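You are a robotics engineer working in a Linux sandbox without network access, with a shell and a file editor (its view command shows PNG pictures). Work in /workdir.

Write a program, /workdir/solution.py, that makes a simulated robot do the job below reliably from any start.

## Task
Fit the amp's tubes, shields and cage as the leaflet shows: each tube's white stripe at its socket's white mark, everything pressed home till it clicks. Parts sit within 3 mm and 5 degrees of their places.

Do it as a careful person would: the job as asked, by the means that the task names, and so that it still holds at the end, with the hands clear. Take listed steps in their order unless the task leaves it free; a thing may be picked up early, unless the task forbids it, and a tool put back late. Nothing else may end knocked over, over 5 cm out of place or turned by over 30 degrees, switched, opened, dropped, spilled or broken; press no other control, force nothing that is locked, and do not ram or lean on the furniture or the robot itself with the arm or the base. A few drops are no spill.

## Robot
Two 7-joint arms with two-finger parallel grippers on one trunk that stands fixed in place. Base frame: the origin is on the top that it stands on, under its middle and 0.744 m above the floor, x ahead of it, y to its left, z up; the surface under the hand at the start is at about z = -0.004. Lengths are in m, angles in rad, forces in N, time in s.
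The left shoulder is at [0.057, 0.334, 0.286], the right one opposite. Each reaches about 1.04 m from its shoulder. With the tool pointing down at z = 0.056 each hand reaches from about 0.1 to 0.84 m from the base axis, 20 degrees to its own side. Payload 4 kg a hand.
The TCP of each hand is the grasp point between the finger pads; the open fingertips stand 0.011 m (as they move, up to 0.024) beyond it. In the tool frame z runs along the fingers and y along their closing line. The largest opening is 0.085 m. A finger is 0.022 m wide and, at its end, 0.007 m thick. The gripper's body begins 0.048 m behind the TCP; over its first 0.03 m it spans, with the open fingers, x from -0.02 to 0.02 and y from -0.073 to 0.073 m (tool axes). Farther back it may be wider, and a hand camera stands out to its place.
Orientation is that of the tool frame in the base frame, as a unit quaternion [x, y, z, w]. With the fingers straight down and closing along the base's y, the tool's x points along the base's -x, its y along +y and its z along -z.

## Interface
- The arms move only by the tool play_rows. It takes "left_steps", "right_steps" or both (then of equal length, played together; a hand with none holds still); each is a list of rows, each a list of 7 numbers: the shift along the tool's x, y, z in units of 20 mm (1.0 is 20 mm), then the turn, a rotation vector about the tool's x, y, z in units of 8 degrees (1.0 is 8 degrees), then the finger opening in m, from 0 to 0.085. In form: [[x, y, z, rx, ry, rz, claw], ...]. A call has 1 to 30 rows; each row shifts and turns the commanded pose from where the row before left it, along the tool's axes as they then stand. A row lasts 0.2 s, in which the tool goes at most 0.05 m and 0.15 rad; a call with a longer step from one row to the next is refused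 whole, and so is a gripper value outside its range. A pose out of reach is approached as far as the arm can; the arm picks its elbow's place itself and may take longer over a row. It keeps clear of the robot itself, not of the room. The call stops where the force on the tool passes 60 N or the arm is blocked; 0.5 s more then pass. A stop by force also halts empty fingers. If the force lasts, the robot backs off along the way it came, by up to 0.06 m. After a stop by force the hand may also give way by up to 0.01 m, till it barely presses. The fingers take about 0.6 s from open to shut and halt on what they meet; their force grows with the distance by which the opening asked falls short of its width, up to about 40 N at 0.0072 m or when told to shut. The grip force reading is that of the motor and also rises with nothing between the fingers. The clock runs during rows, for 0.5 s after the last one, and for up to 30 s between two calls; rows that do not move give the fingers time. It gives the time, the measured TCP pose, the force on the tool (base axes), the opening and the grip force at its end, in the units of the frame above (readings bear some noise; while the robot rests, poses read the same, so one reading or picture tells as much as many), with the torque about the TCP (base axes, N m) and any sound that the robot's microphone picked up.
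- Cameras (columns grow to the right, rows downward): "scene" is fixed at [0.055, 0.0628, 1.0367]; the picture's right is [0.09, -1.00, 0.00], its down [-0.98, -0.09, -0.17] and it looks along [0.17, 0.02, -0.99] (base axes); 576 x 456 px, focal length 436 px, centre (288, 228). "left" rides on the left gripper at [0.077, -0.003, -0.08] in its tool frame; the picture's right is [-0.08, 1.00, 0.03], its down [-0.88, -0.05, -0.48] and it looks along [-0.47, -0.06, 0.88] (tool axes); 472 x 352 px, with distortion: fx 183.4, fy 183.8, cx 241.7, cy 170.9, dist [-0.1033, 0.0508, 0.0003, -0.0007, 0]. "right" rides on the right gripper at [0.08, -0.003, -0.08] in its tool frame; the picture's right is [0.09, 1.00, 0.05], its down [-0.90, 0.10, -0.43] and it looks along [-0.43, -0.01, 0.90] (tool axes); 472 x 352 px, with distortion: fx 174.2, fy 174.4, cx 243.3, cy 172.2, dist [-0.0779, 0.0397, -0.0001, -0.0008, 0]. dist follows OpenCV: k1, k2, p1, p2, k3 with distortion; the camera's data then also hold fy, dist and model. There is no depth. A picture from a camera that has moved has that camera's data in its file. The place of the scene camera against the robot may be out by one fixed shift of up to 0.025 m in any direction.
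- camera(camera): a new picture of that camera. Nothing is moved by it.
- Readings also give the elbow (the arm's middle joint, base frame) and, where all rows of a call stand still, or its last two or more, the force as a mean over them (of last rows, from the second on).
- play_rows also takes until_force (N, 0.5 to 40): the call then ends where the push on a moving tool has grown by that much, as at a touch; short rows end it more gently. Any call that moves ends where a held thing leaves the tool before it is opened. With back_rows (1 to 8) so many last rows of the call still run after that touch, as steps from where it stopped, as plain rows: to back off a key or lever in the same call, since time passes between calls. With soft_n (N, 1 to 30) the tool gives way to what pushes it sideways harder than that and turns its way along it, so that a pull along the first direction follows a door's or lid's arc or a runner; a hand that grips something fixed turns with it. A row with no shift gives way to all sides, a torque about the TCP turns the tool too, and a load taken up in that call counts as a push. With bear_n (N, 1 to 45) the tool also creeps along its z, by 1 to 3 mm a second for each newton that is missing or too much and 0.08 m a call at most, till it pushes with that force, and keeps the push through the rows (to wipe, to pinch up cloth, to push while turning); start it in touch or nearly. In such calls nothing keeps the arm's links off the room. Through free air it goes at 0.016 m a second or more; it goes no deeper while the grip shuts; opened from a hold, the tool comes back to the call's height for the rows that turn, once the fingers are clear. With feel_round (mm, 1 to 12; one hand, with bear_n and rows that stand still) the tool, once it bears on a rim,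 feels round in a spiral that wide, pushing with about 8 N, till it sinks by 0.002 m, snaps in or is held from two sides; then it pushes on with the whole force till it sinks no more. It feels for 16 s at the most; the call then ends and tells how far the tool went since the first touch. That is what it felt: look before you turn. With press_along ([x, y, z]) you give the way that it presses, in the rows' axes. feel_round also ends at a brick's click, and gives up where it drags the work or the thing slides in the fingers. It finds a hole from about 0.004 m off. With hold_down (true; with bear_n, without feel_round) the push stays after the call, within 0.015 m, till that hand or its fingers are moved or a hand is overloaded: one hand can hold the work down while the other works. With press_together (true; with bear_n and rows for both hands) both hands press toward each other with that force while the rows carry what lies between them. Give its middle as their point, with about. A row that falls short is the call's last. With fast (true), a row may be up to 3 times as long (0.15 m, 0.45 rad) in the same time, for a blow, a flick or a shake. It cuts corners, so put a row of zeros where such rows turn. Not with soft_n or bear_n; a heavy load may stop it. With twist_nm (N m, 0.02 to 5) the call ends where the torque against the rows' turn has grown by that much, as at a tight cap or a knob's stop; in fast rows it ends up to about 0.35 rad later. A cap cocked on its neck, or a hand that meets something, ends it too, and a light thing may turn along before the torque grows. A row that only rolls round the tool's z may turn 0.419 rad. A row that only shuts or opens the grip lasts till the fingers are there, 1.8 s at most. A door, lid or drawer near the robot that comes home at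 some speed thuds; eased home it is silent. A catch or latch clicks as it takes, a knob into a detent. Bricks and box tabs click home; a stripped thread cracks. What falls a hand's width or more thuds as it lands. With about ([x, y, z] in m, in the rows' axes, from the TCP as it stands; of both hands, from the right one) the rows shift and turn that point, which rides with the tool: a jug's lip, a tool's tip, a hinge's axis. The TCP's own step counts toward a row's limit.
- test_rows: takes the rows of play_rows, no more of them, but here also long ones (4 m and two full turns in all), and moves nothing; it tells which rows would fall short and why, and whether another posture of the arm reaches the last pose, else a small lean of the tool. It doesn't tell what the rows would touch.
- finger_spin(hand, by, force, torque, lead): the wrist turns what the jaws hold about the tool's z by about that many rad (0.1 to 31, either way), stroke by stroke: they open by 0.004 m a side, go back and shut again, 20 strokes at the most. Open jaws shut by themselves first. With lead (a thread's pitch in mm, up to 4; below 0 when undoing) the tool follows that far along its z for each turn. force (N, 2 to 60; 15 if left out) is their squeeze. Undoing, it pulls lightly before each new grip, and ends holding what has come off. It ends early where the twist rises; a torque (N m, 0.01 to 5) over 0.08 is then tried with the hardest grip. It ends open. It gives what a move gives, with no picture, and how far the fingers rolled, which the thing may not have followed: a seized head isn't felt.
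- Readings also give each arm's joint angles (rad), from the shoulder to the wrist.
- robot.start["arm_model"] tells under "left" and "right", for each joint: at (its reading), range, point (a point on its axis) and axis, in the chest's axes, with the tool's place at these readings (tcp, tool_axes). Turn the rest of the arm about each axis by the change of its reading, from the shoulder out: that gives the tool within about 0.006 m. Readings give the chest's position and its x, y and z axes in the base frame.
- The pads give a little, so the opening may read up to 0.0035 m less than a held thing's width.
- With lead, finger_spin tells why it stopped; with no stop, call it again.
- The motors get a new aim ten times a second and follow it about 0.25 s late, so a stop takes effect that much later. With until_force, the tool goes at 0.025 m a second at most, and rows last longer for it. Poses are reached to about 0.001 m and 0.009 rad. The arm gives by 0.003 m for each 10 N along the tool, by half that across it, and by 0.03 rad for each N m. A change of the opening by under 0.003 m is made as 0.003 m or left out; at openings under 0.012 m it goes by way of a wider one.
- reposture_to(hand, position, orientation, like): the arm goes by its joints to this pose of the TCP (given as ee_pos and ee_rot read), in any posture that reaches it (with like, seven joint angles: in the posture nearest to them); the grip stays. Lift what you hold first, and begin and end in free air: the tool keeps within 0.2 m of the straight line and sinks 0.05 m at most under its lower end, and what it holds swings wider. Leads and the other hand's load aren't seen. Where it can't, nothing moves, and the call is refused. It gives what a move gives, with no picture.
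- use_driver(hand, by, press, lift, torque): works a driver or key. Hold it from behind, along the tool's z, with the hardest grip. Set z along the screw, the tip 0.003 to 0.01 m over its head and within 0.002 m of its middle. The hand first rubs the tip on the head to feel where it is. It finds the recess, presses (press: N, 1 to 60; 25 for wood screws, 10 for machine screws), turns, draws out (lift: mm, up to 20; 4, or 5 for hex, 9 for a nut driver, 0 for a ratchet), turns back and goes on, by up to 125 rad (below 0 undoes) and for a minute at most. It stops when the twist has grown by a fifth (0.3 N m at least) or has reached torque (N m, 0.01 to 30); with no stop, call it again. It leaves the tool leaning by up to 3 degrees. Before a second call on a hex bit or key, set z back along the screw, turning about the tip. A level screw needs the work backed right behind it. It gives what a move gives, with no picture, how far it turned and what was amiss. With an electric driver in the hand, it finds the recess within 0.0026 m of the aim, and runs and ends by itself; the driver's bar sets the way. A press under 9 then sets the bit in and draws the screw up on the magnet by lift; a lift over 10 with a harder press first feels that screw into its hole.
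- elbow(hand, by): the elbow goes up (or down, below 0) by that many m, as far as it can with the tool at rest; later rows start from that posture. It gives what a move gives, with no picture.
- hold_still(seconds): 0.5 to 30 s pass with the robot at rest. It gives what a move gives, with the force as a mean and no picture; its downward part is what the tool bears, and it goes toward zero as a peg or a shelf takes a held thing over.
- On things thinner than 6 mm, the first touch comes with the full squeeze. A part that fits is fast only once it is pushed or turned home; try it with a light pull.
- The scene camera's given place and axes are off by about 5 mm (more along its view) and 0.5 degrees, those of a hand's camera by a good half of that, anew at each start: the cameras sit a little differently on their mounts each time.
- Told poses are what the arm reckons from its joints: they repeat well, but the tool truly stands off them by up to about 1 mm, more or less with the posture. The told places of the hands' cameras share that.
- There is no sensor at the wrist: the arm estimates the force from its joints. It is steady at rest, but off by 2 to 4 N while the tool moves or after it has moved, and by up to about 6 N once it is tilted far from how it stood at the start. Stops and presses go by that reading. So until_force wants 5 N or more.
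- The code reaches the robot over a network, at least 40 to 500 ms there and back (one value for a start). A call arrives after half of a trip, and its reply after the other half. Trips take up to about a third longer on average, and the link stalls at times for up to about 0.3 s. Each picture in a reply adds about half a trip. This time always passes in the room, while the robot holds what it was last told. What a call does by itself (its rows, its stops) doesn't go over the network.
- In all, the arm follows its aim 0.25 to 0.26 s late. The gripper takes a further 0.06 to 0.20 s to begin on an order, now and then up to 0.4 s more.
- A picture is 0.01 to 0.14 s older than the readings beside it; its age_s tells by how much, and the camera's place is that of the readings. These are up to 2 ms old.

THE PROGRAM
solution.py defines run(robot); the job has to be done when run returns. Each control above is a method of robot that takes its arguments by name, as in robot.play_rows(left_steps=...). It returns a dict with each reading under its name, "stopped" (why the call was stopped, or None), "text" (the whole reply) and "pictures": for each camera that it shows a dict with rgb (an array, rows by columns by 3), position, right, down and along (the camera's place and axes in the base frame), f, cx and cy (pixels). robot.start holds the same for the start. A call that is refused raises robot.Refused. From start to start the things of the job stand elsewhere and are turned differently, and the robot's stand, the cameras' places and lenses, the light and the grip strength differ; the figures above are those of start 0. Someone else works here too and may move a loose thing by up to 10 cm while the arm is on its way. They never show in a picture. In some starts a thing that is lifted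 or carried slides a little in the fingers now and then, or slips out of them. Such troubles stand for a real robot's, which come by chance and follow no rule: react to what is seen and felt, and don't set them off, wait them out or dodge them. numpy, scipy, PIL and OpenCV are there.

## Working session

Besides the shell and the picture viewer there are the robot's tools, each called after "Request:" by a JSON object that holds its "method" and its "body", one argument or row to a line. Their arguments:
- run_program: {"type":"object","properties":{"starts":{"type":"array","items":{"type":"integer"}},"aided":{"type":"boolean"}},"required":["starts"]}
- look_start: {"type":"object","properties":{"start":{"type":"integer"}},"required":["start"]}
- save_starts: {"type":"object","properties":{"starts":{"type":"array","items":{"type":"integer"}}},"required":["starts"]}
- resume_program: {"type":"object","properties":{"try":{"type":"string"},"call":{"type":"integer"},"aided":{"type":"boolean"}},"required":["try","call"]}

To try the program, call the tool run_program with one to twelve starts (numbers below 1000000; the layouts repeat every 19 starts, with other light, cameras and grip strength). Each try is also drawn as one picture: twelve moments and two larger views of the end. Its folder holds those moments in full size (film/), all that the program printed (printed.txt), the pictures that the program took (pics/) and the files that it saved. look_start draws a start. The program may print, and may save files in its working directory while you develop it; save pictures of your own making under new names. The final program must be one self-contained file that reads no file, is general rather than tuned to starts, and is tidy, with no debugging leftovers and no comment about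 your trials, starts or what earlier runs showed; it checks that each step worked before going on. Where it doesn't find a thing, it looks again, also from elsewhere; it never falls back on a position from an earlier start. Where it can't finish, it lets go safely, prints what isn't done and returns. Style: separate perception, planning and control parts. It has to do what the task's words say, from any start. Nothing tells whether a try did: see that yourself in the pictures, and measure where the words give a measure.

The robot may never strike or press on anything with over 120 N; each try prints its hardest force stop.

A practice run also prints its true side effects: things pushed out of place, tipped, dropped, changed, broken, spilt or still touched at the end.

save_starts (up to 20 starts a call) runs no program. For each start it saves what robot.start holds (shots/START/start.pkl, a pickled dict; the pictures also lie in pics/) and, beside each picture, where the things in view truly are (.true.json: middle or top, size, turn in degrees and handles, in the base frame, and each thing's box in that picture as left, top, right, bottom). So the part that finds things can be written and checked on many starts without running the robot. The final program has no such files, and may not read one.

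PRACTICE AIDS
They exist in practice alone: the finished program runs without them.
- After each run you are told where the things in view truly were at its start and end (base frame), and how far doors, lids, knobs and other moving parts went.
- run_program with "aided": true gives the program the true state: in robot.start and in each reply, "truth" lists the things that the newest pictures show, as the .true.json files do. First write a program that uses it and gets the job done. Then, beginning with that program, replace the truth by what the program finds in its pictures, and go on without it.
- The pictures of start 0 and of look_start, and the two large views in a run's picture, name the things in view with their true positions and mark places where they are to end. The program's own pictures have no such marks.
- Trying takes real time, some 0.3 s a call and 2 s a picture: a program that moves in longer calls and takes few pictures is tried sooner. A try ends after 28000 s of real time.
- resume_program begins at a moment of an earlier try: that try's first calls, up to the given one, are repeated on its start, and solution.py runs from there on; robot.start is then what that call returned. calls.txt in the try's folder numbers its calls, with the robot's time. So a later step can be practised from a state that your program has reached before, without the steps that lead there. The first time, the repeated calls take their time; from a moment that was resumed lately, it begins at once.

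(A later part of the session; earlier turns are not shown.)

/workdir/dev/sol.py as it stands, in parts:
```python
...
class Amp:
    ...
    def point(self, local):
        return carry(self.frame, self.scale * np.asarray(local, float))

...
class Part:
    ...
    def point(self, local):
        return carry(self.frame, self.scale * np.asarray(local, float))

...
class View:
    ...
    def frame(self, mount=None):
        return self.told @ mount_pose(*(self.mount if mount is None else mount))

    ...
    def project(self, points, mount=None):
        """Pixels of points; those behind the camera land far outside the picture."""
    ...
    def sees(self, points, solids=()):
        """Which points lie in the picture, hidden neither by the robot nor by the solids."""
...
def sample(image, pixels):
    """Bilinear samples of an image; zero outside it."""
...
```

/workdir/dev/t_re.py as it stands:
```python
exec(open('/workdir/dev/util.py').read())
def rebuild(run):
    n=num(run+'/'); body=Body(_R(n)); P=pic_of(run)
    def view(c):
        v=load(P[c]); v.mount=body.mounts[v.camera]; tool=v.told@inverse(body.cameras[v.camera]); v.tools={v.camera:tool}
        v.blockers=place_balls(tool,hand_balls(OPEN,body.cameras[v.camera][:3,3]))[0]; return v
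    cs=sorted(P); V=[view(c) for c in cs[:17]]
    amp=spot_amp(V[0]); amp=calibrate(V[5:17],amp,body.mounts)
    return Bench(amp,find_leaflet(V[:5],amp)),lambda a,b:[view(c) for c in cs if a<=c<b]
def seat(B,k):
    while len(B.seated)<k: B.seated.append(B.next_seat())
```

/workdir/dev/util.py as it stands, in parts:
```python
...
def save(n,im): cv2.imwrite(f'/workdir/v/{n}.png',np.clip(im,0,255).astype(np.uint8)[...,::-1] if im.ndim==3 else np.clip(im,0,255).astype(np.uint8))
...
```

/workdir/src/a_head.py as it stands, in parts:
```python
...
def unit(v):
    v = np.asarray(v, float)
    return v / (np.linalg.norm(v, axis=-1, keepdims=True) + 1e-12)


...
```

View /workdir/v/b.png

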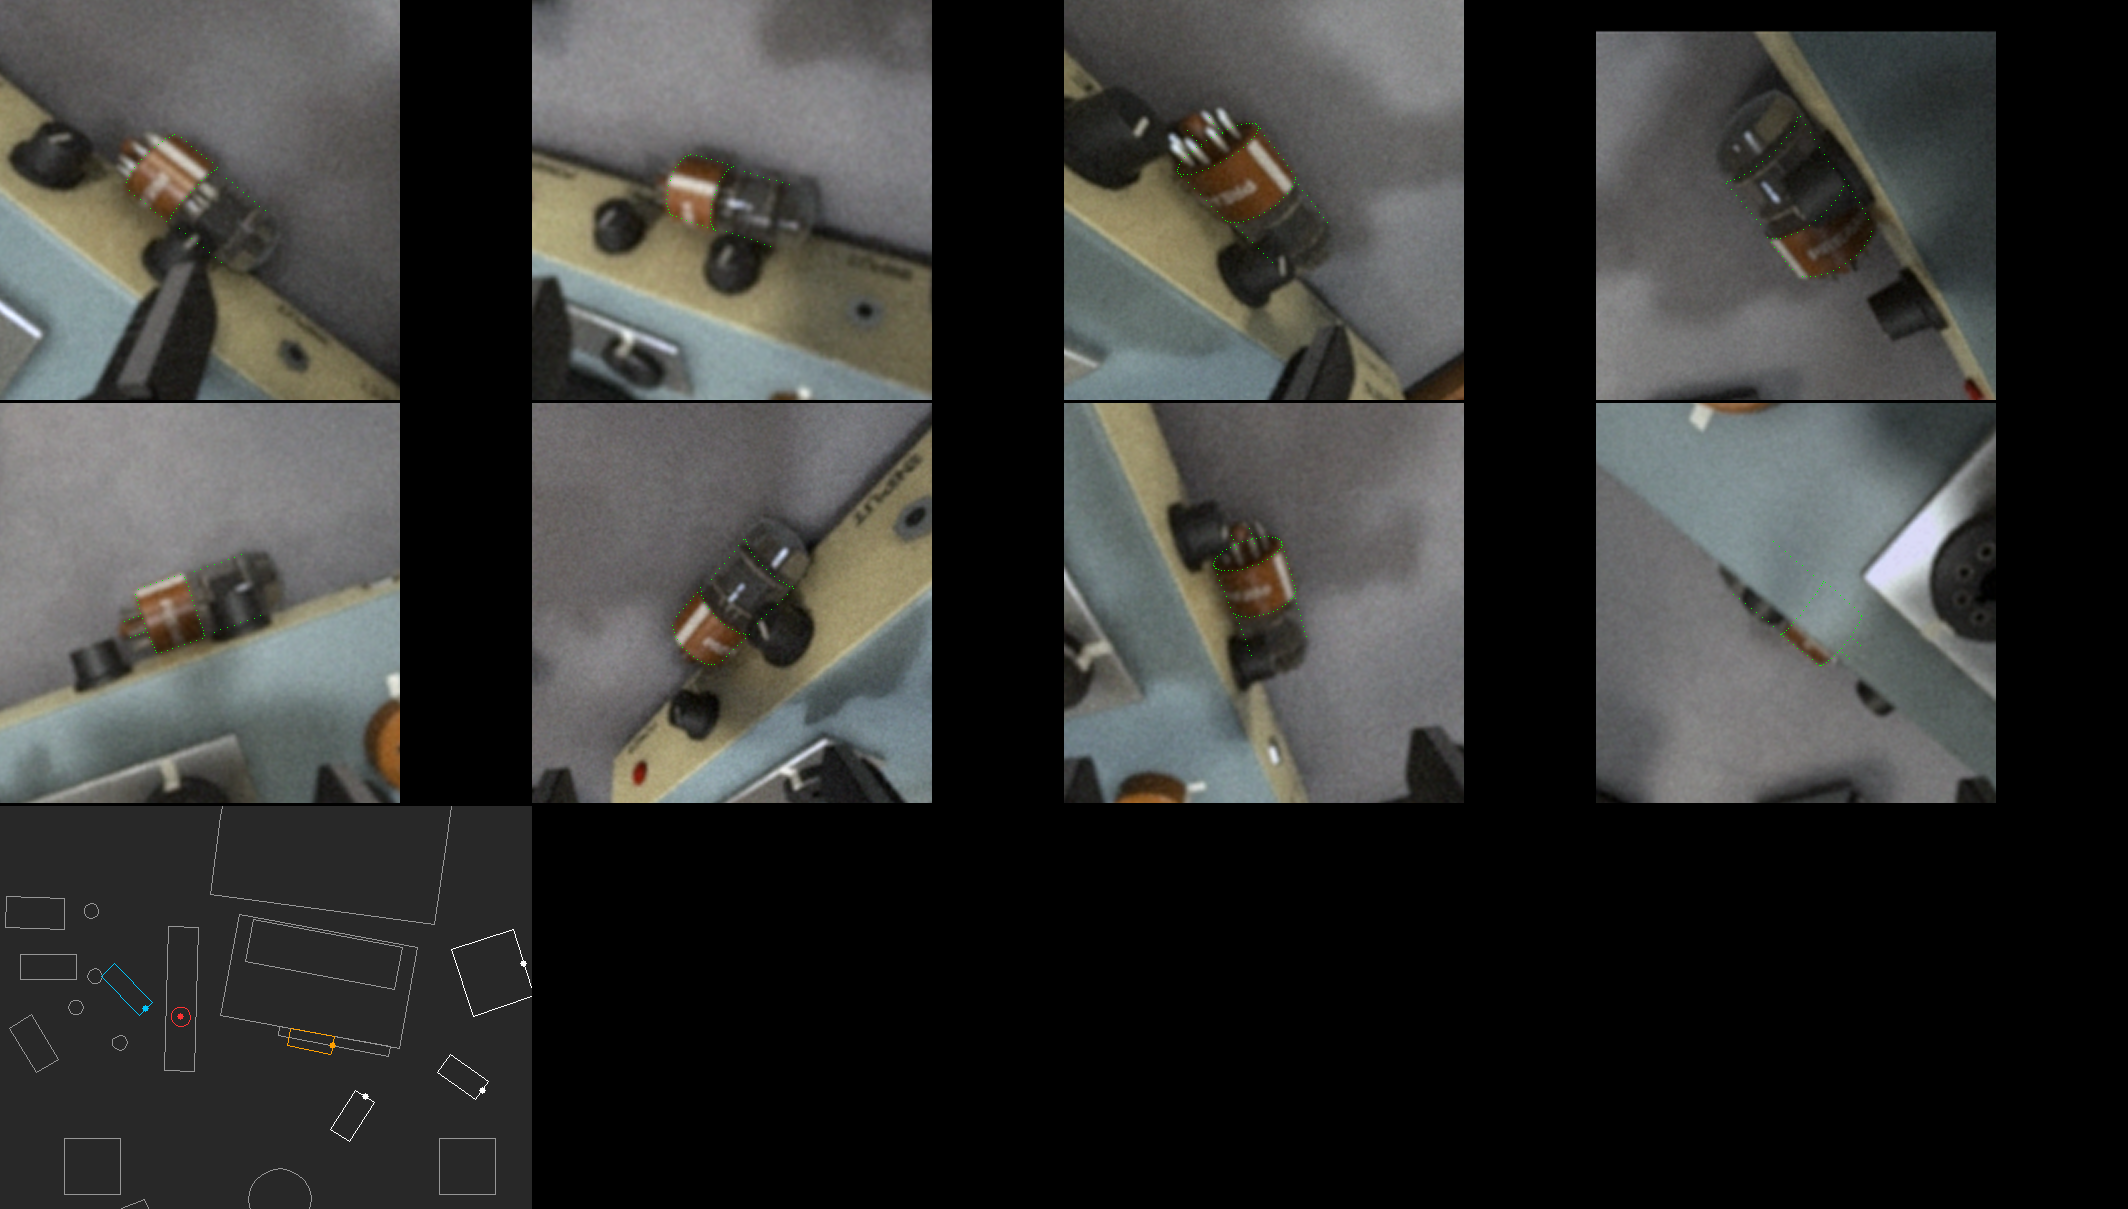

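```bash
cd /workdir; cat dev/extra_w.py; echo -----; cat dev/extra_c.py; echo ----; cat dev/harness.py; echo ----; cat dev/t_fall.py; echo ---; cat dev/t_fall2.py; cat dev/mk.sh
```

```text
def work(j):
    R=np.random.default_rng(int(abs(j.body.cameras['left'][0,3])*1e7))
    j.persist(j.scout.find_amp,4); H=j.handler; b=j.body; sc=j.scout
    _pd=sol.plan_put_downs
    sol.plan_put_downs=lambda held,*a:(o for o in _pd(held,*a) if abs(held.moved(o[0]).axis[2])<0.95)
    kind=[sol.PREAMP,sol.PREAMP,sol.PREAMP,sol.POWER][R.integers(4)]
    sol.STEPS.sort(key=lambda s:s[0] is not kind)
    def lay():
        if not sc.is_surveyed: sc.survey()
        if any(p.kind is kind and p.is_lying for p in sc.bench.loose): return
        if H.held is None: H.pick(kind)
        H.put_down(); H.recover(); sc.has_part_fallen=True; sc.survey()
    j.persist(lay,4)
    _g=sol.Body.grip; out=[]; on=[0]
    def grip(b,hand,o):
        if on[0] and abs(o-b.openings[hand]-0.008)<1e-6: out.append(f"[w{1000*(b.width(hand)-b.openings[hand]):.1f} f{b.readings[hand+'_finger_force']:.0f} z{b.force(hand)[2]:.0f}")
        return _g(b,hand,o)
    sol.Body.grip=grip
    def once():
        if not sc.is_surveyed: sc.survey()
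        c=[p for p in sc.bench.loose if p.kind is kind and p.is_lying]
        if not c: raise sol.Setback('none lying')
        part=c[0]; was=part.middle; sc.examine(part); out.append(f"e{1000*np.linalg.norm(part.middle-was):.0f}]")
        st=b.stances(sol.hands_for(part.middle)); solids=sc.solids(part,0); S=list(sol.part_shoves(part,st,solids))
        for i in R.permutation(len(S))[:40]:
            s=S[i]; s.grasp=sol.plan_grasp([s.holds[k] for k in R.permutation(len(s.holds))[:60]],st,solids,s.motions)
            if s.grasp and s.cost<4:
                on[0]=1
                try: H.shove(s)
                finally: on[0]=0
                return
    for k in range(7): j.persist(once,2)
    print(kind.name,' '.join(out))
sol.Job.work=work
-----
def work(j):
    R=np.random.default_rng(int(abs(j.body.cameras['left'][0,3])*1e7))
    j.persist(j.scout.find_amp,4); H=j.handler; b=j.body; sc=j.scout; kind=sol.SHIELD
    sol.STEPS.sort(key=lambda s:s[0] is not kind); out=[]; T=np.array([R.uniform(.06,.09),-0.262,0])
    near=lambda:min((p for p in sc.bench.loose if p.kind is kind and p.is_lying),key=lambda p:np.linalg.norm(p.middle-T-[0,.1,0]))
    def drag():
        if not sc.is_surveyed: sc.survey()
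        part=near(); sc.examine(part)
        a=(-np.arctan2(part.axis[1],part.axis[0])+np.pi/2)%np.pi-np.pi/2; d=(T-part.middle)*[1,1,0]; c=part.middle
        M=np.array([sol.pose(c+d*s)@sol.spin(a*min(1,1.6*s))@sol.pose(-c) for s in sol.STAGES[1:]])
        s=sol.Shove(part,'press',list(sol.straddling_holds(part)),M,1)
        s.grasp=sol.plan_grasp(s.holds,b.stances(sol.hands_for(c)),sc.solids(part,0),M)
        if s.grasp is None: T[0]+=.008; raise sol.Setback('no drag')
        H.shove(s); sc.park(s.grasp.hand); b.grip(s.grasp.hand,sol.OPEN); sc.examine(part); print('at',part.middle,part.axis)
    j.persist(drag,3)
    _gf=sol.Handler.grasp_for; _ex=sol.Scout.examine
    def get():
        if not sc.is_surveyed: sc.survey()
        p=min((p for p in sc.bench.loose if p.kind is kind),key=lambda p:np.linalg.norm(p.middle-T)); p.score=9
        H.pick(kind); print('picked at',b.tool(H.hand)[:3,3]); H.put_down()
    j.persist(get,4)
sol.Job.work=work
----
import os; os.environ["OMP_NUM_THREADS"]=os.environ["OPENBLAS_NUM_THREADS"]="1"
import sys, pickle, time, copy, importlib.util, shutil, glob
shutil.copy('/workdir/dev/sol.py','sol_copy.py')
spec=importlib.util.spec_from_file_location('sol','sol_copy.py'); sol=importlib.util.module_from_spec(spec); sys.modules['sol']=sol; spec.loader.exec_module(sol)
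import numpy as np, cv2
cv2.setNumThreads(1)
np.set_printoptions(precision=4,suppress=True,linewidth=250)
sol.View.__getstate__=lambda s:{k:v for k,v in s.__dict__.items() if k not in('tone','robot_range')}
sol.Kind.__reduce__=lambda k:{'preamp tube':'PREAMP','power tube':'POWER','rectifier':'RECTIFIER','shield':'SHIELD','cage':'CAGE'}[k.name]
RESUME=None
#EXTRA
class Spy:
    def __init__(s,r): s.r=r; s.n=0; s.start=r.start; s.Refused=r.Refused; s.t=0; s.truth=None
    def __getattr__(s,name):
        f=getattr(s.r,name)
        def call(**k):
            out=f(**k); s.n+=1; s.t=out.get('t',s.t)
            if out.get('truth'): s.truth=out['truth']
            if out.get('heard') or (out.get('stopped') and 'until_force' not in k): sol.note('event',call=name,heard=out.get('heard'),stopped=out.get('stopped'),L=out.get('left_ee_pos'),R=out.get('right_ee_pos'))
            return out
        return call
def run(robot):
    spy=Spy(robot); log=open('log.txt','w'); count=[0]; t0=time.time(); os.makedirs('n',exist_ok=True)
    def short(v):
        if isinstance(v,float): return f'{v:.4g}'
        if isinstance(v,(list,tuple)): return '('+' '.join(map(short,v))+')'
        return str(v)
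    def note(tag,**k):
        count[0]+=1
        big=('views','bench','part','found','screens','amp','leaflet','grasp','wanted','seat_part','mounts')
        s=' '.join(f'{a}={short(b)}' for a,b in k.items() if not isinstance(b,(sol.Part,sol.Bench)) and (a not in big or a=='found'))
        if spy.truth and 'views' in k and 'part' in k:
            key=k['part'].kind.name.split()[0]; k['truth']=spy.truth
            s+=' TRUTH '+str([(t['centre'],t['yaw'],t['tilt']) for t in spy.truth if key in t['name'] or (tag=='verify' and 'chassis' in t['name'])])
        log.write(f"{count[0]} c{spy.n} t{spy.t:.0f} cpu{time.process_time():.0f} r{time.time()-t0:.0f} {tag} {k['part'].kind.name if 'part' in k else ''} {s}\n"); log.flush()
        if 'views' in k or 'bench' in k: pickle.dump(k,open(f'n/{count[0]:03d}_{tag}.pkl','wb'))
    def checkpoint(job):
        job.body.robot=None; job.body.readings.pop('pictures',None); pickle.dump(job,open(f'n/ck_{spy.n}.pkl','wb')); job.body.robot=spy; note('checkpoint')
    sol.note,sol.checkpoint=note,checkpoint
    if RESUME:
        job=pickle.load(open(RESUME,'rb')); job.body.robot=spy; spy.n=int(RESUME.split('_')[-1][:-4]); sol.Scout.find_amp=lambda s:None
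        for a in job.body.arms.values(): a.low[5]=0.2
    else: job=sol.Job(spy)
    job.work()
----
exec(open('/workdir/dev/t_pick.py').read().split('def one(n)')[0])
def scene(seed):
    R=np.random.default_rng(seed); n=int(seed%19); j=mk(n); B=j.scout.bench; amp=B.amp
    k=int(R.choice([0,2,3,4,5,4,5,4,5,6,6])); 
    for kind,pl in STEPS[:k]:
        B.seated.append(Part(kind,amp.scale,pose(amp.point(pl),amp.frame[:3,:3])))
        c=[p for p in B.loose if p.kind is kind]
        if c: B.loose.remove(c[0])
    kind=STEPS[k][0]; c=[p for p in B.loose if p.kind is kind]
    if c: B.loose.remove(c[0])
    a=R.uniform(0,6.28); mode=R.choice(['lie']*3+(['up','down'] if not kind.is_tube else [])+(['side'] if kind is CAGE else []))
    axes={'lie':axes_from(heading(a),EZ),'up':turn(EZ*a),'down':turn(EZ*a)@turn(EX*np.pi),'side':axes_from(heading(a),np.cross(heading(a),EZ))}[mode]
    sol=B.solids()+[j.body.stance(h).column() for h in HANDS]
    def gap(p):
        balls=rim_balls(p.solid()) if kind is CAGE else part_balls(p)-[0,0,0,.001]
        g=gap_to_solids(balls[None],sol)[0]
        if kind is CAGE: g=min(g,gap_to_solids((part_balls(p)-[0,0,0,.012])[None],sol)[0])
        else: g=min(g,gap_to_solids(np.column_stack([carry(p.frame,np.vstack([heading(angles_to(360,30))*p.radius+EZ*z for z in (0.012*kind.is_tube,p.length)])),np.zeros(24)])[None],sol)[0])
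        return g
    while True:
        pl=np.array([R.uniform(.12,.4),R.uniform(-.3,.3),0]); p=resting(kind,amp,pl,axes)
        if gap(p)>0 and not amp.is_under(pl): break
    d=heading(R.uniform(0,6.28))
    for s in range(int(R.uniform(0,.12 if kind is CAGE else .4)/.001)):
        q=p.moved(pose(d*.001))
        if gap(q)<0 or q.middle[0]<-.06 or abs(q.middle[1])>.5 or q.middle[0]>.65: break
        p=q
    B.loose.append(p); return j,p,mode
def one(seed):
    j,part,mode=scene(seed); sc=j.scout; hs=np.zeros(3); P={h:parked(j,h) for h in HANDS}
    s=f'{seed} {part.kind.name[:3]} {mode} {part.middle[:2]}'; idx=len(sc.bench.loose)-1; t0=time.time()
    st=lambda part:{h:P[h] for h in hands_for(part.middle)}
    for it in range(4):
        part=sc.bench.loose[idx]
        g=plan_grasp(grasps_of(part),st(part),sc.solids(part, 0))
        s+=f' {g.cost:.1f}{g.hand[0]}' if g else ' none'
        if g and g.cost<2.5+.4*it: break
        sh=plan_shove(part,sc.bench,st(part),hs)
        if not sh: s+=' noshove'; break
        d,txt=desc(sh,sc.bench); s+=f" [{txt}]"
        if sh.part: part.frame=sh.motions[-1]@part.frame
        else: sc.bench=sc.bench.with_holder_moved(sh.motions[-1]); hs+=d
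    if not g: return s+f' FAIL {time.time()-t0:.0f}s'
    h=g.hand
    if Mover(replace(P[h],width=g.opening),P[other(h)],sc.solids()).route(g.posture) is None: return s+' NOROUTE FAIL'
    sc.bench.loose.remove(part)
    held=part.moved(inverse(g.tool)); q=Mover(P[h],P[other(h)],[]).follow(g.posture,[g.tool,pose(EZ*.07)@g.tool],-1)
    G=replace(P[h],posture=q,width=g.width,load=part_balls(held))
    if not is_top_hold(held):
        f=partial(plan_handovers,held,G,P[other(h)],sc.bench)
        if next(chain(f((.07,-.07)),f((0,))),None) is None: s+=' NOMEET FAIL'
    return s+f' {time.time()-t0:.0f}s'
if __name__=='__main__':
  a=list(map(int,sys.argv[1:]))
  with Pool(2) as PP:
    for s in PP.imap(one,range(*a) if len(a)==2 else a): print(s,flush=True)
---
exec(open('/workdir/dev/t_pick.py').read().split('def one(n)')[0])
def scene(seed):
    R=np.random.default_rng(seed); n=int(seed%19); j=mk(n); B=j.scout.bench; amp=B.amp
    k=int(R.choice([0,2,3,4,5,4,5,4,5])); 
    for kind,pl in STEPS[:k]:
        B.seated.append(Part(kind,amp.scale,pose(amp.point(pl),amp.frame[:3,:3])))
        c=[p for p in B.loose if p.kind is kind]
        if c: B.loose.remove(c[0])
    kind=STEPS[k][0]; c=[p for p in B.loose if p.kind is kind]
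    if c: B.loose.remove(c[0])
    a=R.uniform(0,6.28); mode=R.choice(['lie']*30+(['up','down'] if not kind.is_tube else [])+(['side'] if kind is CAGE else []))
    axes={'lie':axes_from(heading(a),EZ),'up':turn(EZ*a),'down':turn(EZ*a)@turn(EX*np.pi),'side':axes_from(heading(a),np.cross(heading(a),EZ))}[mode]
    sol=B.solids()+[j.body.stance(h).column() for h in HANDS]
    def gap(p):
        balls=rim_balls(p.solid()) if kind is CAGE else part_balls(p)-[0,0,0,.001]
        g=gap_to_solids(balls[None],sol)[0]
        if kind is CAGE: g=min(g,gap_to_solids((part_balls(p)-[0,0,0,.012])[None],sol)[0])
        else: g=min(g,gap_to_solids(np.column_stack([carry(p.frame,np.vstack([heading(angles_to(360,30))*p.radius+EZ*z for z in (0.012*kind.is_tube,p.length)])),np.zeros(24)])[None],sol)[0])
        return g
    while True:
        pl=np.array([R.uniform(.12,.4),R.uniform(-.3,.3),0]); p=resting(kind,amp,pl,axes)
        if gap(p)>0 and not amp.is_under(pl): break
    T=np.array([(0.057,.334,0),(0.057,-.334,0),(0,0,0)][R.integers(3)])+R.normal(0,.04,3); d=unit((T-p.middle)*[1,1,0])
    for s in range(600):
        q=p.moved(pose(d*.001))
        if gap(q)<0 or q.middle[0]<-.06 or abs(q.middle[1])>.5 or q.middle[0]>.65: break
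        p=q
    B.loose.append(p); return j,p,mode
def one(seed):
    j,part,mode=scene(seed); sc=j.scout; hs=np.zeros(3); P={h:parked(j,h) for h in HANDS}
    s=f'{seed} {part.kind.name[:3]} {mode} {part.middle[:2]}'; idx=len(sc.bench.loose)-1; t0=time.time()
    st=lambda part:{h:P[h] for h in hands_for(part.middle)}
    for it in range(4):
        part=sc.bench.loose[idx]
        g=plan_grasp(grasps_of(part),st(part),sc.solids(part, 0))
        s+=f' {g.cost:.1f}{g.hand[0]}' if g else ' none'
        if g and g.cost<2.5+.4*it: break
        sh=plan_shove(part,sc.bench,st(part),hs)
        if not sh: s+=' noshove'; break
        d,txt=desc(sh,sc.bench); s+=f" [{txt}]"
        if sh.part: part.frame=sh.motions[-1]@part.frame
        else: sc.bench=sc.bench.with_holder_moved(sh.motions[-1]); hs+=d
    if not g: return s+f' FAIL {time.time()-t0:.0f}s'
    h=g.hand
    if Mover(replace(P[h],width=g.opening),P[other(h)],sc.solids()).route(g.posture) is None: return s+' NOROUTE FAIL'
    sc.bench.loose.remove(part)
    held=part.moved(inverse(g.tool)); q=Mover(P[h],P[other(h)],[]).follow(g.posture,[g.tool,pose(EZ*.07)@g.tool],-1)
    G=replace(P[h],posture=q,width=g.width,load=part_balls(held))
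    if not is_top_hold(held):
        f=partial(plan_handovers,held,G,P[other(h)],sc.bench)
        if next(chain(f((.07,-.07)),f((0,))),None) is None: s+=' NOMEET FAIL'
    return s+f' {time.time()-t0:.0f}s'
if __name__=='__main__':
  a=list(map(int,sys.argv[1:]))
  with Pool(2) as PP:
    for s in PP.imap(one,range(*a) if len(a)==2 else a): print(s,flush=True)
#!/bin/bash
# dev build: dev/sol.py = all sources; solution.py = harness. optional arg: checkpoint to resume from
cd /workdir; for f in src/*.py; do cat $f; echo; echo; done > dev/sol.py; python3 -m py_compile dev/sol.py
if [ -n "$1" ]; then sed "s|^RESUME=None|RESUME='/workdir/$1'|" dev/harness.py > solution.py; else cp dev/harness.py solution.py; fi
```

```bash
cd /workdir; cat src/s_scout.py src/r_body.py
```

```text
# ======================================================================================
# Control: looking about
# ======================================================================================

# Where along the row of sockets to look, from which azimuth and elevation, and the camera's rolls.
CALIBRATION_VIEWS = [(0.03, 115, 48, range(0, 360, 30)), (0.06, 180, 62, range(0, 360, 30)),
                     (-0.06, 180, 62, range(0, 360, 30)), (0.02, 180, 80, (0, 15, -15)),
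                     (0, 180, 85, (90, 75, 105)), (-0.02, 180, 80, (180, 165, 195))]


def overhead(distance):
    """Camera offsets: straight above if the arm gets there, else leaning."""
    return [distance * EZ, (distance + 0.04) * EZ] + [
        distance * bearing(azimuth, np.radians(elevation)) / np.sin(np.radians(elevation))
        for elevation in (70, 50) for azimuth in angles_to(360, 90)]


def aslant(distance, azimuth, elevation):
    """Camera offsets near a bearing, which is given in degrees."""
    return [(distance + more) * bearing(np.radians(azimuth + aside), np.radians(elevation + higher))
            for more, higher in ((0, 0), (0.03, 12)) for aside in (0, 25, -25)]


def azimuth_of(way):
    return np.degrees(np.arctan2(way[1], way[0]))


def hands_for(point):
    """Both hands, the nearer first."""
    return HANDS if point[1] > 0 else HANDS[::-1]


class Scout:
    """Takes the hands about the bench, and keeps what their cameras have found."""

    def __init__(self, body):
        self.body, self.bench = body, None
        self.is_surveyed = self.is_amp_in_doubt = self.has_part_fallen = False

    def solids(self, without=None, headroom=0.04):
        return unknown_room() if self.bench is None else room(self.bench, headroom) + self.bench.solids(without)

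    def travel(self, hand, tool, posture):
        self.body.travel(hand, tool, posture, self.solids())

    def aim_camera(self, hand, target, offsets, headroom=0.04, rolls=range(0, 360, 30), partner_balls=None):
        """Points a hand's camera at a target from one of the offsets. Tells if the hand got to any."""
        solids = self.solids(headroom=headroom)
        mover = self.body.mover(hand, solids, partner_balls)
        for tool, posture in mover.viewpoints(np.asarray(target, float), offsets, rolls)[:3]:
            with suppress(NoWay):
                self.body.travel(hand, tool, posture, solids)
                return True
        return False

    def look(self, hand, *aim):
        """A list with the picture from an aimed camera, empty if it can't be aimed so."""
        return [self.body.picture(hand)] if self.aim_camera(hand, *aim) else []

    def park(self, hand, tries=4):
        """Takes a hand up and to its side; where it finds no way there, it first edges into the open."""
        body, place = self.body, np.array([0.38, 0.4 if hand == "left" else -0.4, 0.36])
        if np.linalg.norm(body.tool(hand)[:3, 3] - place) < 0.01:
            return
        mover = body.mover(hand, self.solids())
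        tools = [pose(place, DOWN) @ spin(angle) for angle in angles_to(360, 90)]
        for (posture, _), tool in sorted(((reachable(mover, [tool]), tool) for tool in tools), key=lambda o: o[0][1]):
            if posture is not None:
                with suppress(NoWay):
                    return self.travel(hand, tool, posture)
        way_out = pose(body.mover(hand, self.solids()).way_out())
        note("wayout", hand=hand, way=way_out[:3, 3], q=body.posture(hand))  # DEV
        if not tries or body.glide(hand, way_out @ body.aims[hand], 0.005, until_force=12):
            raise NoWay(f"the {hand} arm can't get out of the way")
        self.park(hand, tries - 1)

    def find_amp(self):
        """Finds the amp and the leaflet, and calibrates the hand cameras on the sockets."""
        self.bench, views, amp = None, [], None
        for hand in HANDS:
            self.park(hand)
        for hand, y in (("left", 0.0), ("left", 0.15), ("right", -0.15), ("right", 0.0)):
            self.park(other(hand))
            views += self.look(hand, (0.4, y, 0.05) + self.body.variation(0.03), aslant(0.42, 180, 75))
            if views and (amp := spot_amp(views[-1])) is not None:
                break
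        else:
            raise Setback("the amp is not in sight")
        for hand, side in zip(HANDS, (1, -1)):
            self.park(other(hand))
            for y, azimuth in ((0.05, 180), (0.22, 170)):
                target = amp.point([0.2, side * y, 0.1]) + self.body.variation(0.03)
                views += self.look(hand, target, aslant(0.42, side * azimuth, 55))
        if (leaflet := find_leaflet(views, amp)) is None:
            raise Setback("the leaflet is not in sight")
        self.bench, close = Bench(amp, leaflet), []
        for hand, side in (("right", -1), ("left", 1)):
            self.park(other(hand))
            for y, azimuth, elevation, rolls in CALIBRATION_VIEWS:
                offsets = [distance * bearing(np.radians(side * azimuth), np.radians(elevation))
                           for distance in (0.17, 0.195, 0.22)]
                close += self.look(hand, amp.point([0, side * y, SOCKET_TOP]), offsets, 0.105, rolls)
        if (amp := calibrate(close, amp, self.body.mounts)) is None:
            raise Setback("the sockets are not seen well enough")
        self.bench = Bench(amp, find_leaflet(views, amp) or leaflet)
        note("amp", amp=amp, leaflet=self.bench.leaflet, views=views + close, mounts=self.body.mounts, support=DEBUG["leaflet"])  # DEV

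    def survey(self):
        """Looks over the whole bench for the wanted parts, and again from other places if one is missing."""
        bench, wanted, views = self.bench, self.bench.wanted(), []
        for shift in (0.0, 0.065):
            places = grid(np.arange(0.13, 0.6, 0.13) - shift, np.arange(-0.35, 0.43, 0.14) - shift, [bench.amp.bench])
            places += EY * bench.amp.frame[1, 3] / 2 + self.body.variation(0.03)
            places = [place for place in places if bench.leaflet.distance(place + 0.05 * EZ) > 0]
            for hand in HANDS:
                self.park(other(hand))
                for place in sorted((p for p in places if hands_for(p)[0] == hand), key=lambda p: abs(p[1])):
                    views += self.look(hand, place, overhead(0.26), 0.115)
            bench.locate_holder(views)
            if bench.holder is not None and wanted[0].is_tube:
                views += self.look_at_holder()
            bench.survey(views, self.has_part_fallen)
            note("survey", bench=bench, views=views, wanted=wanted, found=[(p.kind.name, round(p.score, 2), p.middle) for p in bench.loose])  # DEV
            if sum(part.score > FOUND for part in bench.loose) == len(wanted):
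                break
        self.is_surveyed = True

    def look_at_holder(self):
        holder, views = self.bench.holder, []
        hand = hands_for(holder[:3, 3])[0]
        self.park(other(hand))
        for azimuth, x in ((90, 0.05), (90, -0.05), (-90, 0)):
            offsets = aslant(0.25, azimuth_of(holder[:3, 0]) + azimuth, 48)
            views += self.look(hand, carry(holder, [x, 0, 0.05]), offsets, 0.115)
        return views

    def examine(self, part):
        """Fits a loose part anew from close by, and finds which end is its top."""
        bench, views = self.bench, []
        distance = 0.21 if part.kind is CAGE else 0.17
        azimuths = azimuth_of(part.axis) + np.array((0, 180, 90) if part.kind is SHIELD else (45, 165, 285))
        for hand in hands_for(part.middle):
            self.park(other(hand))
            for offsets in [overhead(distance)] + [aslant(distance, azimuth, 52) for azimuth in azimuths]:
                views += self.look(hand, part.middle + self.body.variation(0.015), offsets)
            if len(views) > 2:
                break
        found = refine(part, views, bench.screens(part))
        note("examine", part=part, found=found, views=views, screens=bench.screens(part), score=found.score, shift=found.middle - part.middle, ends=None if part.kind.is_tube else DEBUG.get("ends"))  # DEV
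        rivals = [refine(Part(kind, part.scale, part.frame), views, bench.screens(part)).score
                  for kind in TUBES if part.kind.is_tube and kind is not part.kind]
        if found.score < max(rivals + [FOUND]):
            bench.mistaken.append(part)
            raise Setback(f"the {part.kind.name} is not where it was expected")
        part.frame, part.score = found.frame, found.score
        bench.refit_near(part, views)

    def confirm(self, part, hand):
        """A last look before a hand closes in, since someone may have moved the part."""
        views = [self.body.picture(hand)]
        seen = fit_part(part, [slide(0.002 * way) for way in (EX, EY)], views)
        note("confirm", part=part, found=seen, views=views, score=seen.score, like=likeness(seen, views), shift=seen.middle - part.middle)  # DEV
        if seen.score + 0.25 * np.sqrt(likeness(seen, views)) < 0.3:
            raise Setback(f"the {part.kind.name} has moved")

    def look_at_load(self, hand, part, partner_balls):
        """Views of the part in the other hand, from two places on this hand's side."""
        distance, views = {CAGE: 0.23, SHIELD: 0.19}.get(part.kind, 0.18), []
        for azimuths in ((60, 70, 80), (120, 110, 100)):
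            offsets = [(distance + more) * bearing(*np.radians([azimuth if hand == "left" else -azimuth, elevation]))
                       for azimuth, more, elevation in grid(azimuths, (0, 0.04), (35, 20))]
            if self.aim_camera(hand, part.point(EZ * part.kind.anchor), offsets, partner_balls=partner_balls):
                views.append(self.body.picture(hand))
        return views

    def look_at_seat(self, hand, seat):
        """Views of a seat from the amp's front and from above. They also show if the amp has shifted."""
        bench, views = self.bench, []
        target = seat.point(EZ * 0.03) + self.body.variation(0.02)
        for aside in (-30, 30):
            offsets = aslant(0.24 if seat.kind is CAGE else 0.18, azimuth_of(-bench.amp.frame[:3, 0]) + aside, 48)
            views += self.look(hand, target, offsets)
        views += self.look(hand, bench.amp.point([0, 0, SOCKET_TOP]), overhead(0.25))
        if not bench.follow_amp(views):
            raise Setback("the amp is not where it was")
        self.is_amp_in_doubt = False
        return views
# ======================================================================================
# Control: the robot
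# ======================================================================================

class Setback(Exception):
    """A step did not work; the caller may look again and repeat it."""


class NoWay(Setback):
    """An arm finds no way to a pose. It has met nothing."""


class Body:
    """The robot's readings and its basic moves."""

    def __init__(self, robot):
        self.robot, self.readings = robot, dict(robot.start)
        chest = pose(self.readings["chest position"], np.array(self.readings["chest axes"]).T)
        self.arms = {hand: Arm(self.readings["arm_model"][hand], chest) for hand in HANDS}
        self.cameras = {hand: inverse(self.tool(hand)) @ View(self.readings["pictures"][hand], hand).told
                        for hand in HANDS}
        self.mounts = {camera: np.zeros(6) for camera in HANDS + ("scene",)}
        self.aims = {hand: self.tool(hand) for hand in HANDS}
        self.openings = {hand: OPEN for hand in HANDS}
        self.loads = {hand: NO_BALLS for hand in HANDS}
        self.trails = {hand: () for hand in HANDS}
        self.has_clicked = False
        self.attempt = 0

    def variation(self, size):
        """A level shift that is new at each repeated attempt, so that things are seen from elsewhere."""
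        return size * min(self.attempt, 1) * heading(2.4 * self.attempt)

    def choose(self, plans):
        """The best of the plans, or at a repeated attempt one of the next best; None if there are none."""
        return ([None] + list(islice(plans, self.attempt % 4 + 1)))[-1]

    def tool(self, hand):
        return pose(self.readings[hand + "_ee_pos"], Rotation.from_quat(self.readings[hand + "_ee_rot"]).as_matrix())

    def posture(self, hand):
        return np.array(self.readings[hand + "_joint angles"])

    def width(self, hand):
        return float(np.clip(self.readings[hand + "_width"], 0, OPEN))

    def force(self, hand):
        return np.array(self.readings[hand + "_ft_force"])

    def stance(self, hand):
        return Stance(self.arms[hand], self.cameras[hand], self.posture(hand), self.width(hand), self.loads[hand],
                      self.trails[hand], self.attempt)

    def stances(self, hands):
        return {hand: self.stance(hand) for hand in hands}

    def mover(self, hand, solids, partner_balls=None):
        return Mover(self.stance(hand), self.stance(other(hand)), solids, partner_balls)

    def _take_in(self, reply):
        self.readings.update(reply)
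        self.has_clicked |= "snap" in str(reply.get("heard"))
        return reply["stopped"]

    def picture(self, camera):
        data = self.robot.camera(camera=camera)["pictures"][camera]
        view = View(data, camera, self.mounts[camera])
        view.tools = {hand: self.tool(hand) for hand in HANDS}
        view.blockers = np.vstack([replace(self.stance(hand), load=NO_BALLS).balls() for hand in HANDS])
        return view

    def play(self, hand, aims, **options):
        """Leads the tool through the poses, one a row. Tells why it stopped early, if it did."""
        for first in range(0, len(aims), 30):
            rows, before = [], self.aims[hand]
            for aim in aims[first:first + 30]:
                step, before = inverse(before) @ aim, aim
                rows.append([*(step[:3, 3] / 0.02).tolist(), *(np.degrees(rotvec(step[:3, :3])) / 8).tolist(),
                             float(self.openings[hand])])
            try:
                stopped = self._take_in(self.robot.play_rows(**{hand + "_steps": rows}, **options))
            except self.robot.Refused as refusal:
                raise Setback(f"the {hand} arm refused a move: {refusal}") from None
            self.aims[hand] = self.tool(hand) if stopped else before
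            if stopped:
                return stopped
        return None

    def glide(self, hand, target, step=0.025, swing=0.12, **options):
        return self.play(hand, interpolate(self.aims[hand], target, step, swing), **options)

    def shift(self, hand, way, step=0.025):
        return self.glide(hand, pose(way) @ self.aims[hand], step)

    def back_off(self, hand):
        return self.glide(hand, self.aims[hand] @ pose(EZ * -0.065), 0.012)

    def grip(self, hand, opening):
        self.openings[hand] = float(np.clip(opening, 0, OPEN))
        self.play(hand, [self.aims[hand]] * 2)
        return self.width(hand)

    def travel(self, hand, tool, posture, solids):
        """Goes by the joints to a tool pose along a clear route."""
        route = self.mover(hand, solids).route(posture)
        if route is None:
            raise NoWay(f"there is no clear route for the {hand} arm")
        for like in route[:-1]:
            self.swing(hand, like)
        self.swing(hand, route[-1], tool)

    def roll(self, hand, tool, posture, angle):
        """Turns the last joint by an angle from a posture, and fetches the elbow back if it has wandered."""
        aim = tool @ spin(self.arms[hand].signs[6] * angle)
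        note("roll", q=self.posture(hand), drift=np.abs(self.posture(hand) - posture)[:6].max(), lev=self.arms[hand].leverage(self.posture(hand))[0])  # DEV
        if np.abs(self.posture(hand) - posture)[:6].max() > 0.5:
            self.swing(hand, np.append(posture[:6], posture[6] + angle), aim)
        elif stopped := self.glide(hand, aim, swing=0.25):
            raise Setback(f"the {hand} hand was stopped as it turned: {stopped}")

    def swing(self, hand, like, aim=None, halvings=3):
        """One straight move of the joints; in halves where the arm won't take it whole."""
        aim = self.arms[hand].forward(like)[2][0] if aim is None else aim
        self.trails[hand] = (self.posture(hand), *self.trails[hand][:12])
        try:
            stopped = self._take_in(self.robot.reposture_to(
                hand=hand, position=aim[:3, 3].tolist(), like=like.tolist(),
                orientation=Rotation.from_matrix(aim[:3, :3]).as_quat().tolist()))
        except self.robot.Refused as refusal:
            note("refused", hand=hand, a=self.posture(hand), b=like, text=str(refusal)[:40])  # DEV
            if not halvings:
                raise NoWay(f"the {hand} arm refused a move: {refusal}") from None
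            self.swing(hand, (self.posture(hand) + like) / 2, None, halvings - 1)
            self.swing(hand, like, aim, halvings - 1)
            return
        self.aims[hand] = self.tool(hand) if stopped else aim
        if stopped:
            raise Setback(f"the {hand} arm was stopped: {stopped}")
        if np.abs(self.posture(hand) - like).max() > 0.6:
            note("flipped", hand=hand, a=self.trails[hand][0], b=like, got=self.posture(hand))  # DEV
            raise NoWay(f"the {hand} arm took another posture than planned")
```

```bash
cd /workdir; grep -n "CONTROLS" src/*; sed -n 60,145p src/a_head.py; cat > dev/x_knob.py <<'E'
exec(open('/workdir/dev/t_re.py').read())
ims=[]
for run,a,b in (('047_start117',444,535),('047_start118',0,400),('047_start120',0,400)):
    B,V=rebuild(run); amp=B.amp; vs=V(a,b); c=amp.point([-.055,-.02,.035])
    sc=lambda v:(unit(v.eye-c)@-amp.frame[:3,0])
    vs=[v for v in vs if v.sees(amp.point([[-.06,-.06,.035],[-.06,.03,.035]])).all() and np.linalg.norm(v.eye-c)<.27]
    front=max(vs,key=sc); top=min(vs,key=lambda v:abs(sc(v)-.08))
    for v,g in ((front,lambda u,w:(-.05+0*u,u,w)),(top,lambda u,w:(w-.1,u,.036+0*u))):
        u,w=np.meshgrid(np.arange(.15,-.15,-.0002),np.arange(.07,0,-.0002))
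        P=amp.point(np.stack(g(u,w),-1)); im=np.clip(sample(v.tone,v.project(P))*130,0,255).astype(np.uint8).copy()
        im[::50,::5]=(0,255,0); im[::5,::50]=(0,255,0); im[:,750]=(255,0,0); ims.append(im)
save('a',np.vstack(ims))
E
python3 dev/x_knob.py
```

```text
src/b_kit.py:11:CONTROLS = np.array([(-0.066, -0.135, 0.018), (-0.05, 0.05, 0.052)])
src/b_kit.py:54:        boxes = CHASSIS * [(1, 1, 0), (1, 1, 1)], TRANSFORMERS, CONTROLS
    matrix = np.eye(4)
    matrix[:3, :3], matrix[:3, 3] = axes, position
    return matrix


def spin(angle):
    return pose(axes=turn(EZ * angle))


def inverse(matrix):
    return pose(-matrix[:3, :3].T @ matrix[:3, 3], matrix[:3, :3].T)


def carry(matrix, points):
    return np.asarray(points, float) @ matrix[:3, :3].T + matrix[:3, 3]


def axes_from(z, x_hint):
    """Axes with the given z, and x as near to the hint as can be."""
    z = unit(z)
    y = np.cross(z, x_hint)
    if np.linalg.norm(y) < 1e-6:
        y = np.cross(z, np.roll(x_hint, 1))
    y = unit(y)
    return np.column_stack([np.cross(y, z), y, z])


def on_level(motion, point):
    """The share of a motion, as it moves a point, that goes along the bench."""
    axes = turn(EZ * rotvec(motion[:3, :3]))
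    return pose((carry(motion, point) - axes @ point) * [1, 1, 0], axes)


def grid(*ticks):
    return np.stack(np.meshgrid(*ticks, indexing="ij"), -1).reshape(-1, len(ticks))


def interpolate(start, end, step, swing):
    """Evenly spaced poses after `start` up to `end`, at most a step and a swing apart."""
    shift, twist = end[:3, 3] - start[:3, 3], rotvec(start[:3, :3].T @ end[:3, :3])
    count = max(1, int(np.ceil(max(np.linalg.norm(shift) / step, np.linalg.norm(twist) / swing))))
    return [pose(start[:3, 3] + shift * share, start[:3, :3] @ turn(twist * share))
            for share in np.arange(1, count + 1) / count]


def angles_to(degrees, step):
    return np.radians(np.arange(0, degrees, step))


def bearing(azimuth, elevation):
    return np.cos(elevation) * heading(azimuth) + np.sin(elevation) * EZ


@dataclass
class Solid:
    """A box, or a cylinder along its z, given by its middle's pose and its half sizes."""
    frame: np.ndarray
    half: np.ndarray
    is_round: bool = False

    def distance(self, points):
        local = (points - self.frame[:3, 3]) @ self.frame[:3, :3]
        if self.is_round:
            over = np.stack([np.hypot(local[..., 0], local[..., 1]) - self.half[0],
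                             np.abs(local[..., 2]) - self.half[2]], -1)
        else:
            over = np.abs(local) - self.half
        return np.sqrt((np.maximum(over, 0) ** 2).sum(-1)) + np.minimum(over.max(-1), 0)

    def hides(self, eye, points):
        """Whether the lines from the eye to the points pass through the solid."""
        start = carry(inverse(self.frame), eye)
        run = carry(inverse(self.frame), points) - start + 1e-12
        ends = np.stack([(-self.half - start) / run, (self.half - start) / run])
        enter, leave = ends.min(0).max(-1), ends.max(0).min(-1)
        if self.is_round:
            square = (run[..., :2] ** 2).sum(-1)
            middle = -(run[..., :2] @ start[:2]) / square
            chord = np.sqrt(np.maximum(middle ** 2 - (start[:2] @ start[:2] - self.half[0] ** 2) / square, 0))
            enter, leave = np.maximum(enter, middle - chord), np.minimum(leave, middle + chord)
        return np.maximum(enter, 0) < np.minimum(leave, 1)


def block(frame, low, high, is_round=False):
    low, high = np.asarray(low, float), np.asarray(high, float)
    return Solid(frame @ pose((low + high) / 2), (high - low) / 2, is_round)
```

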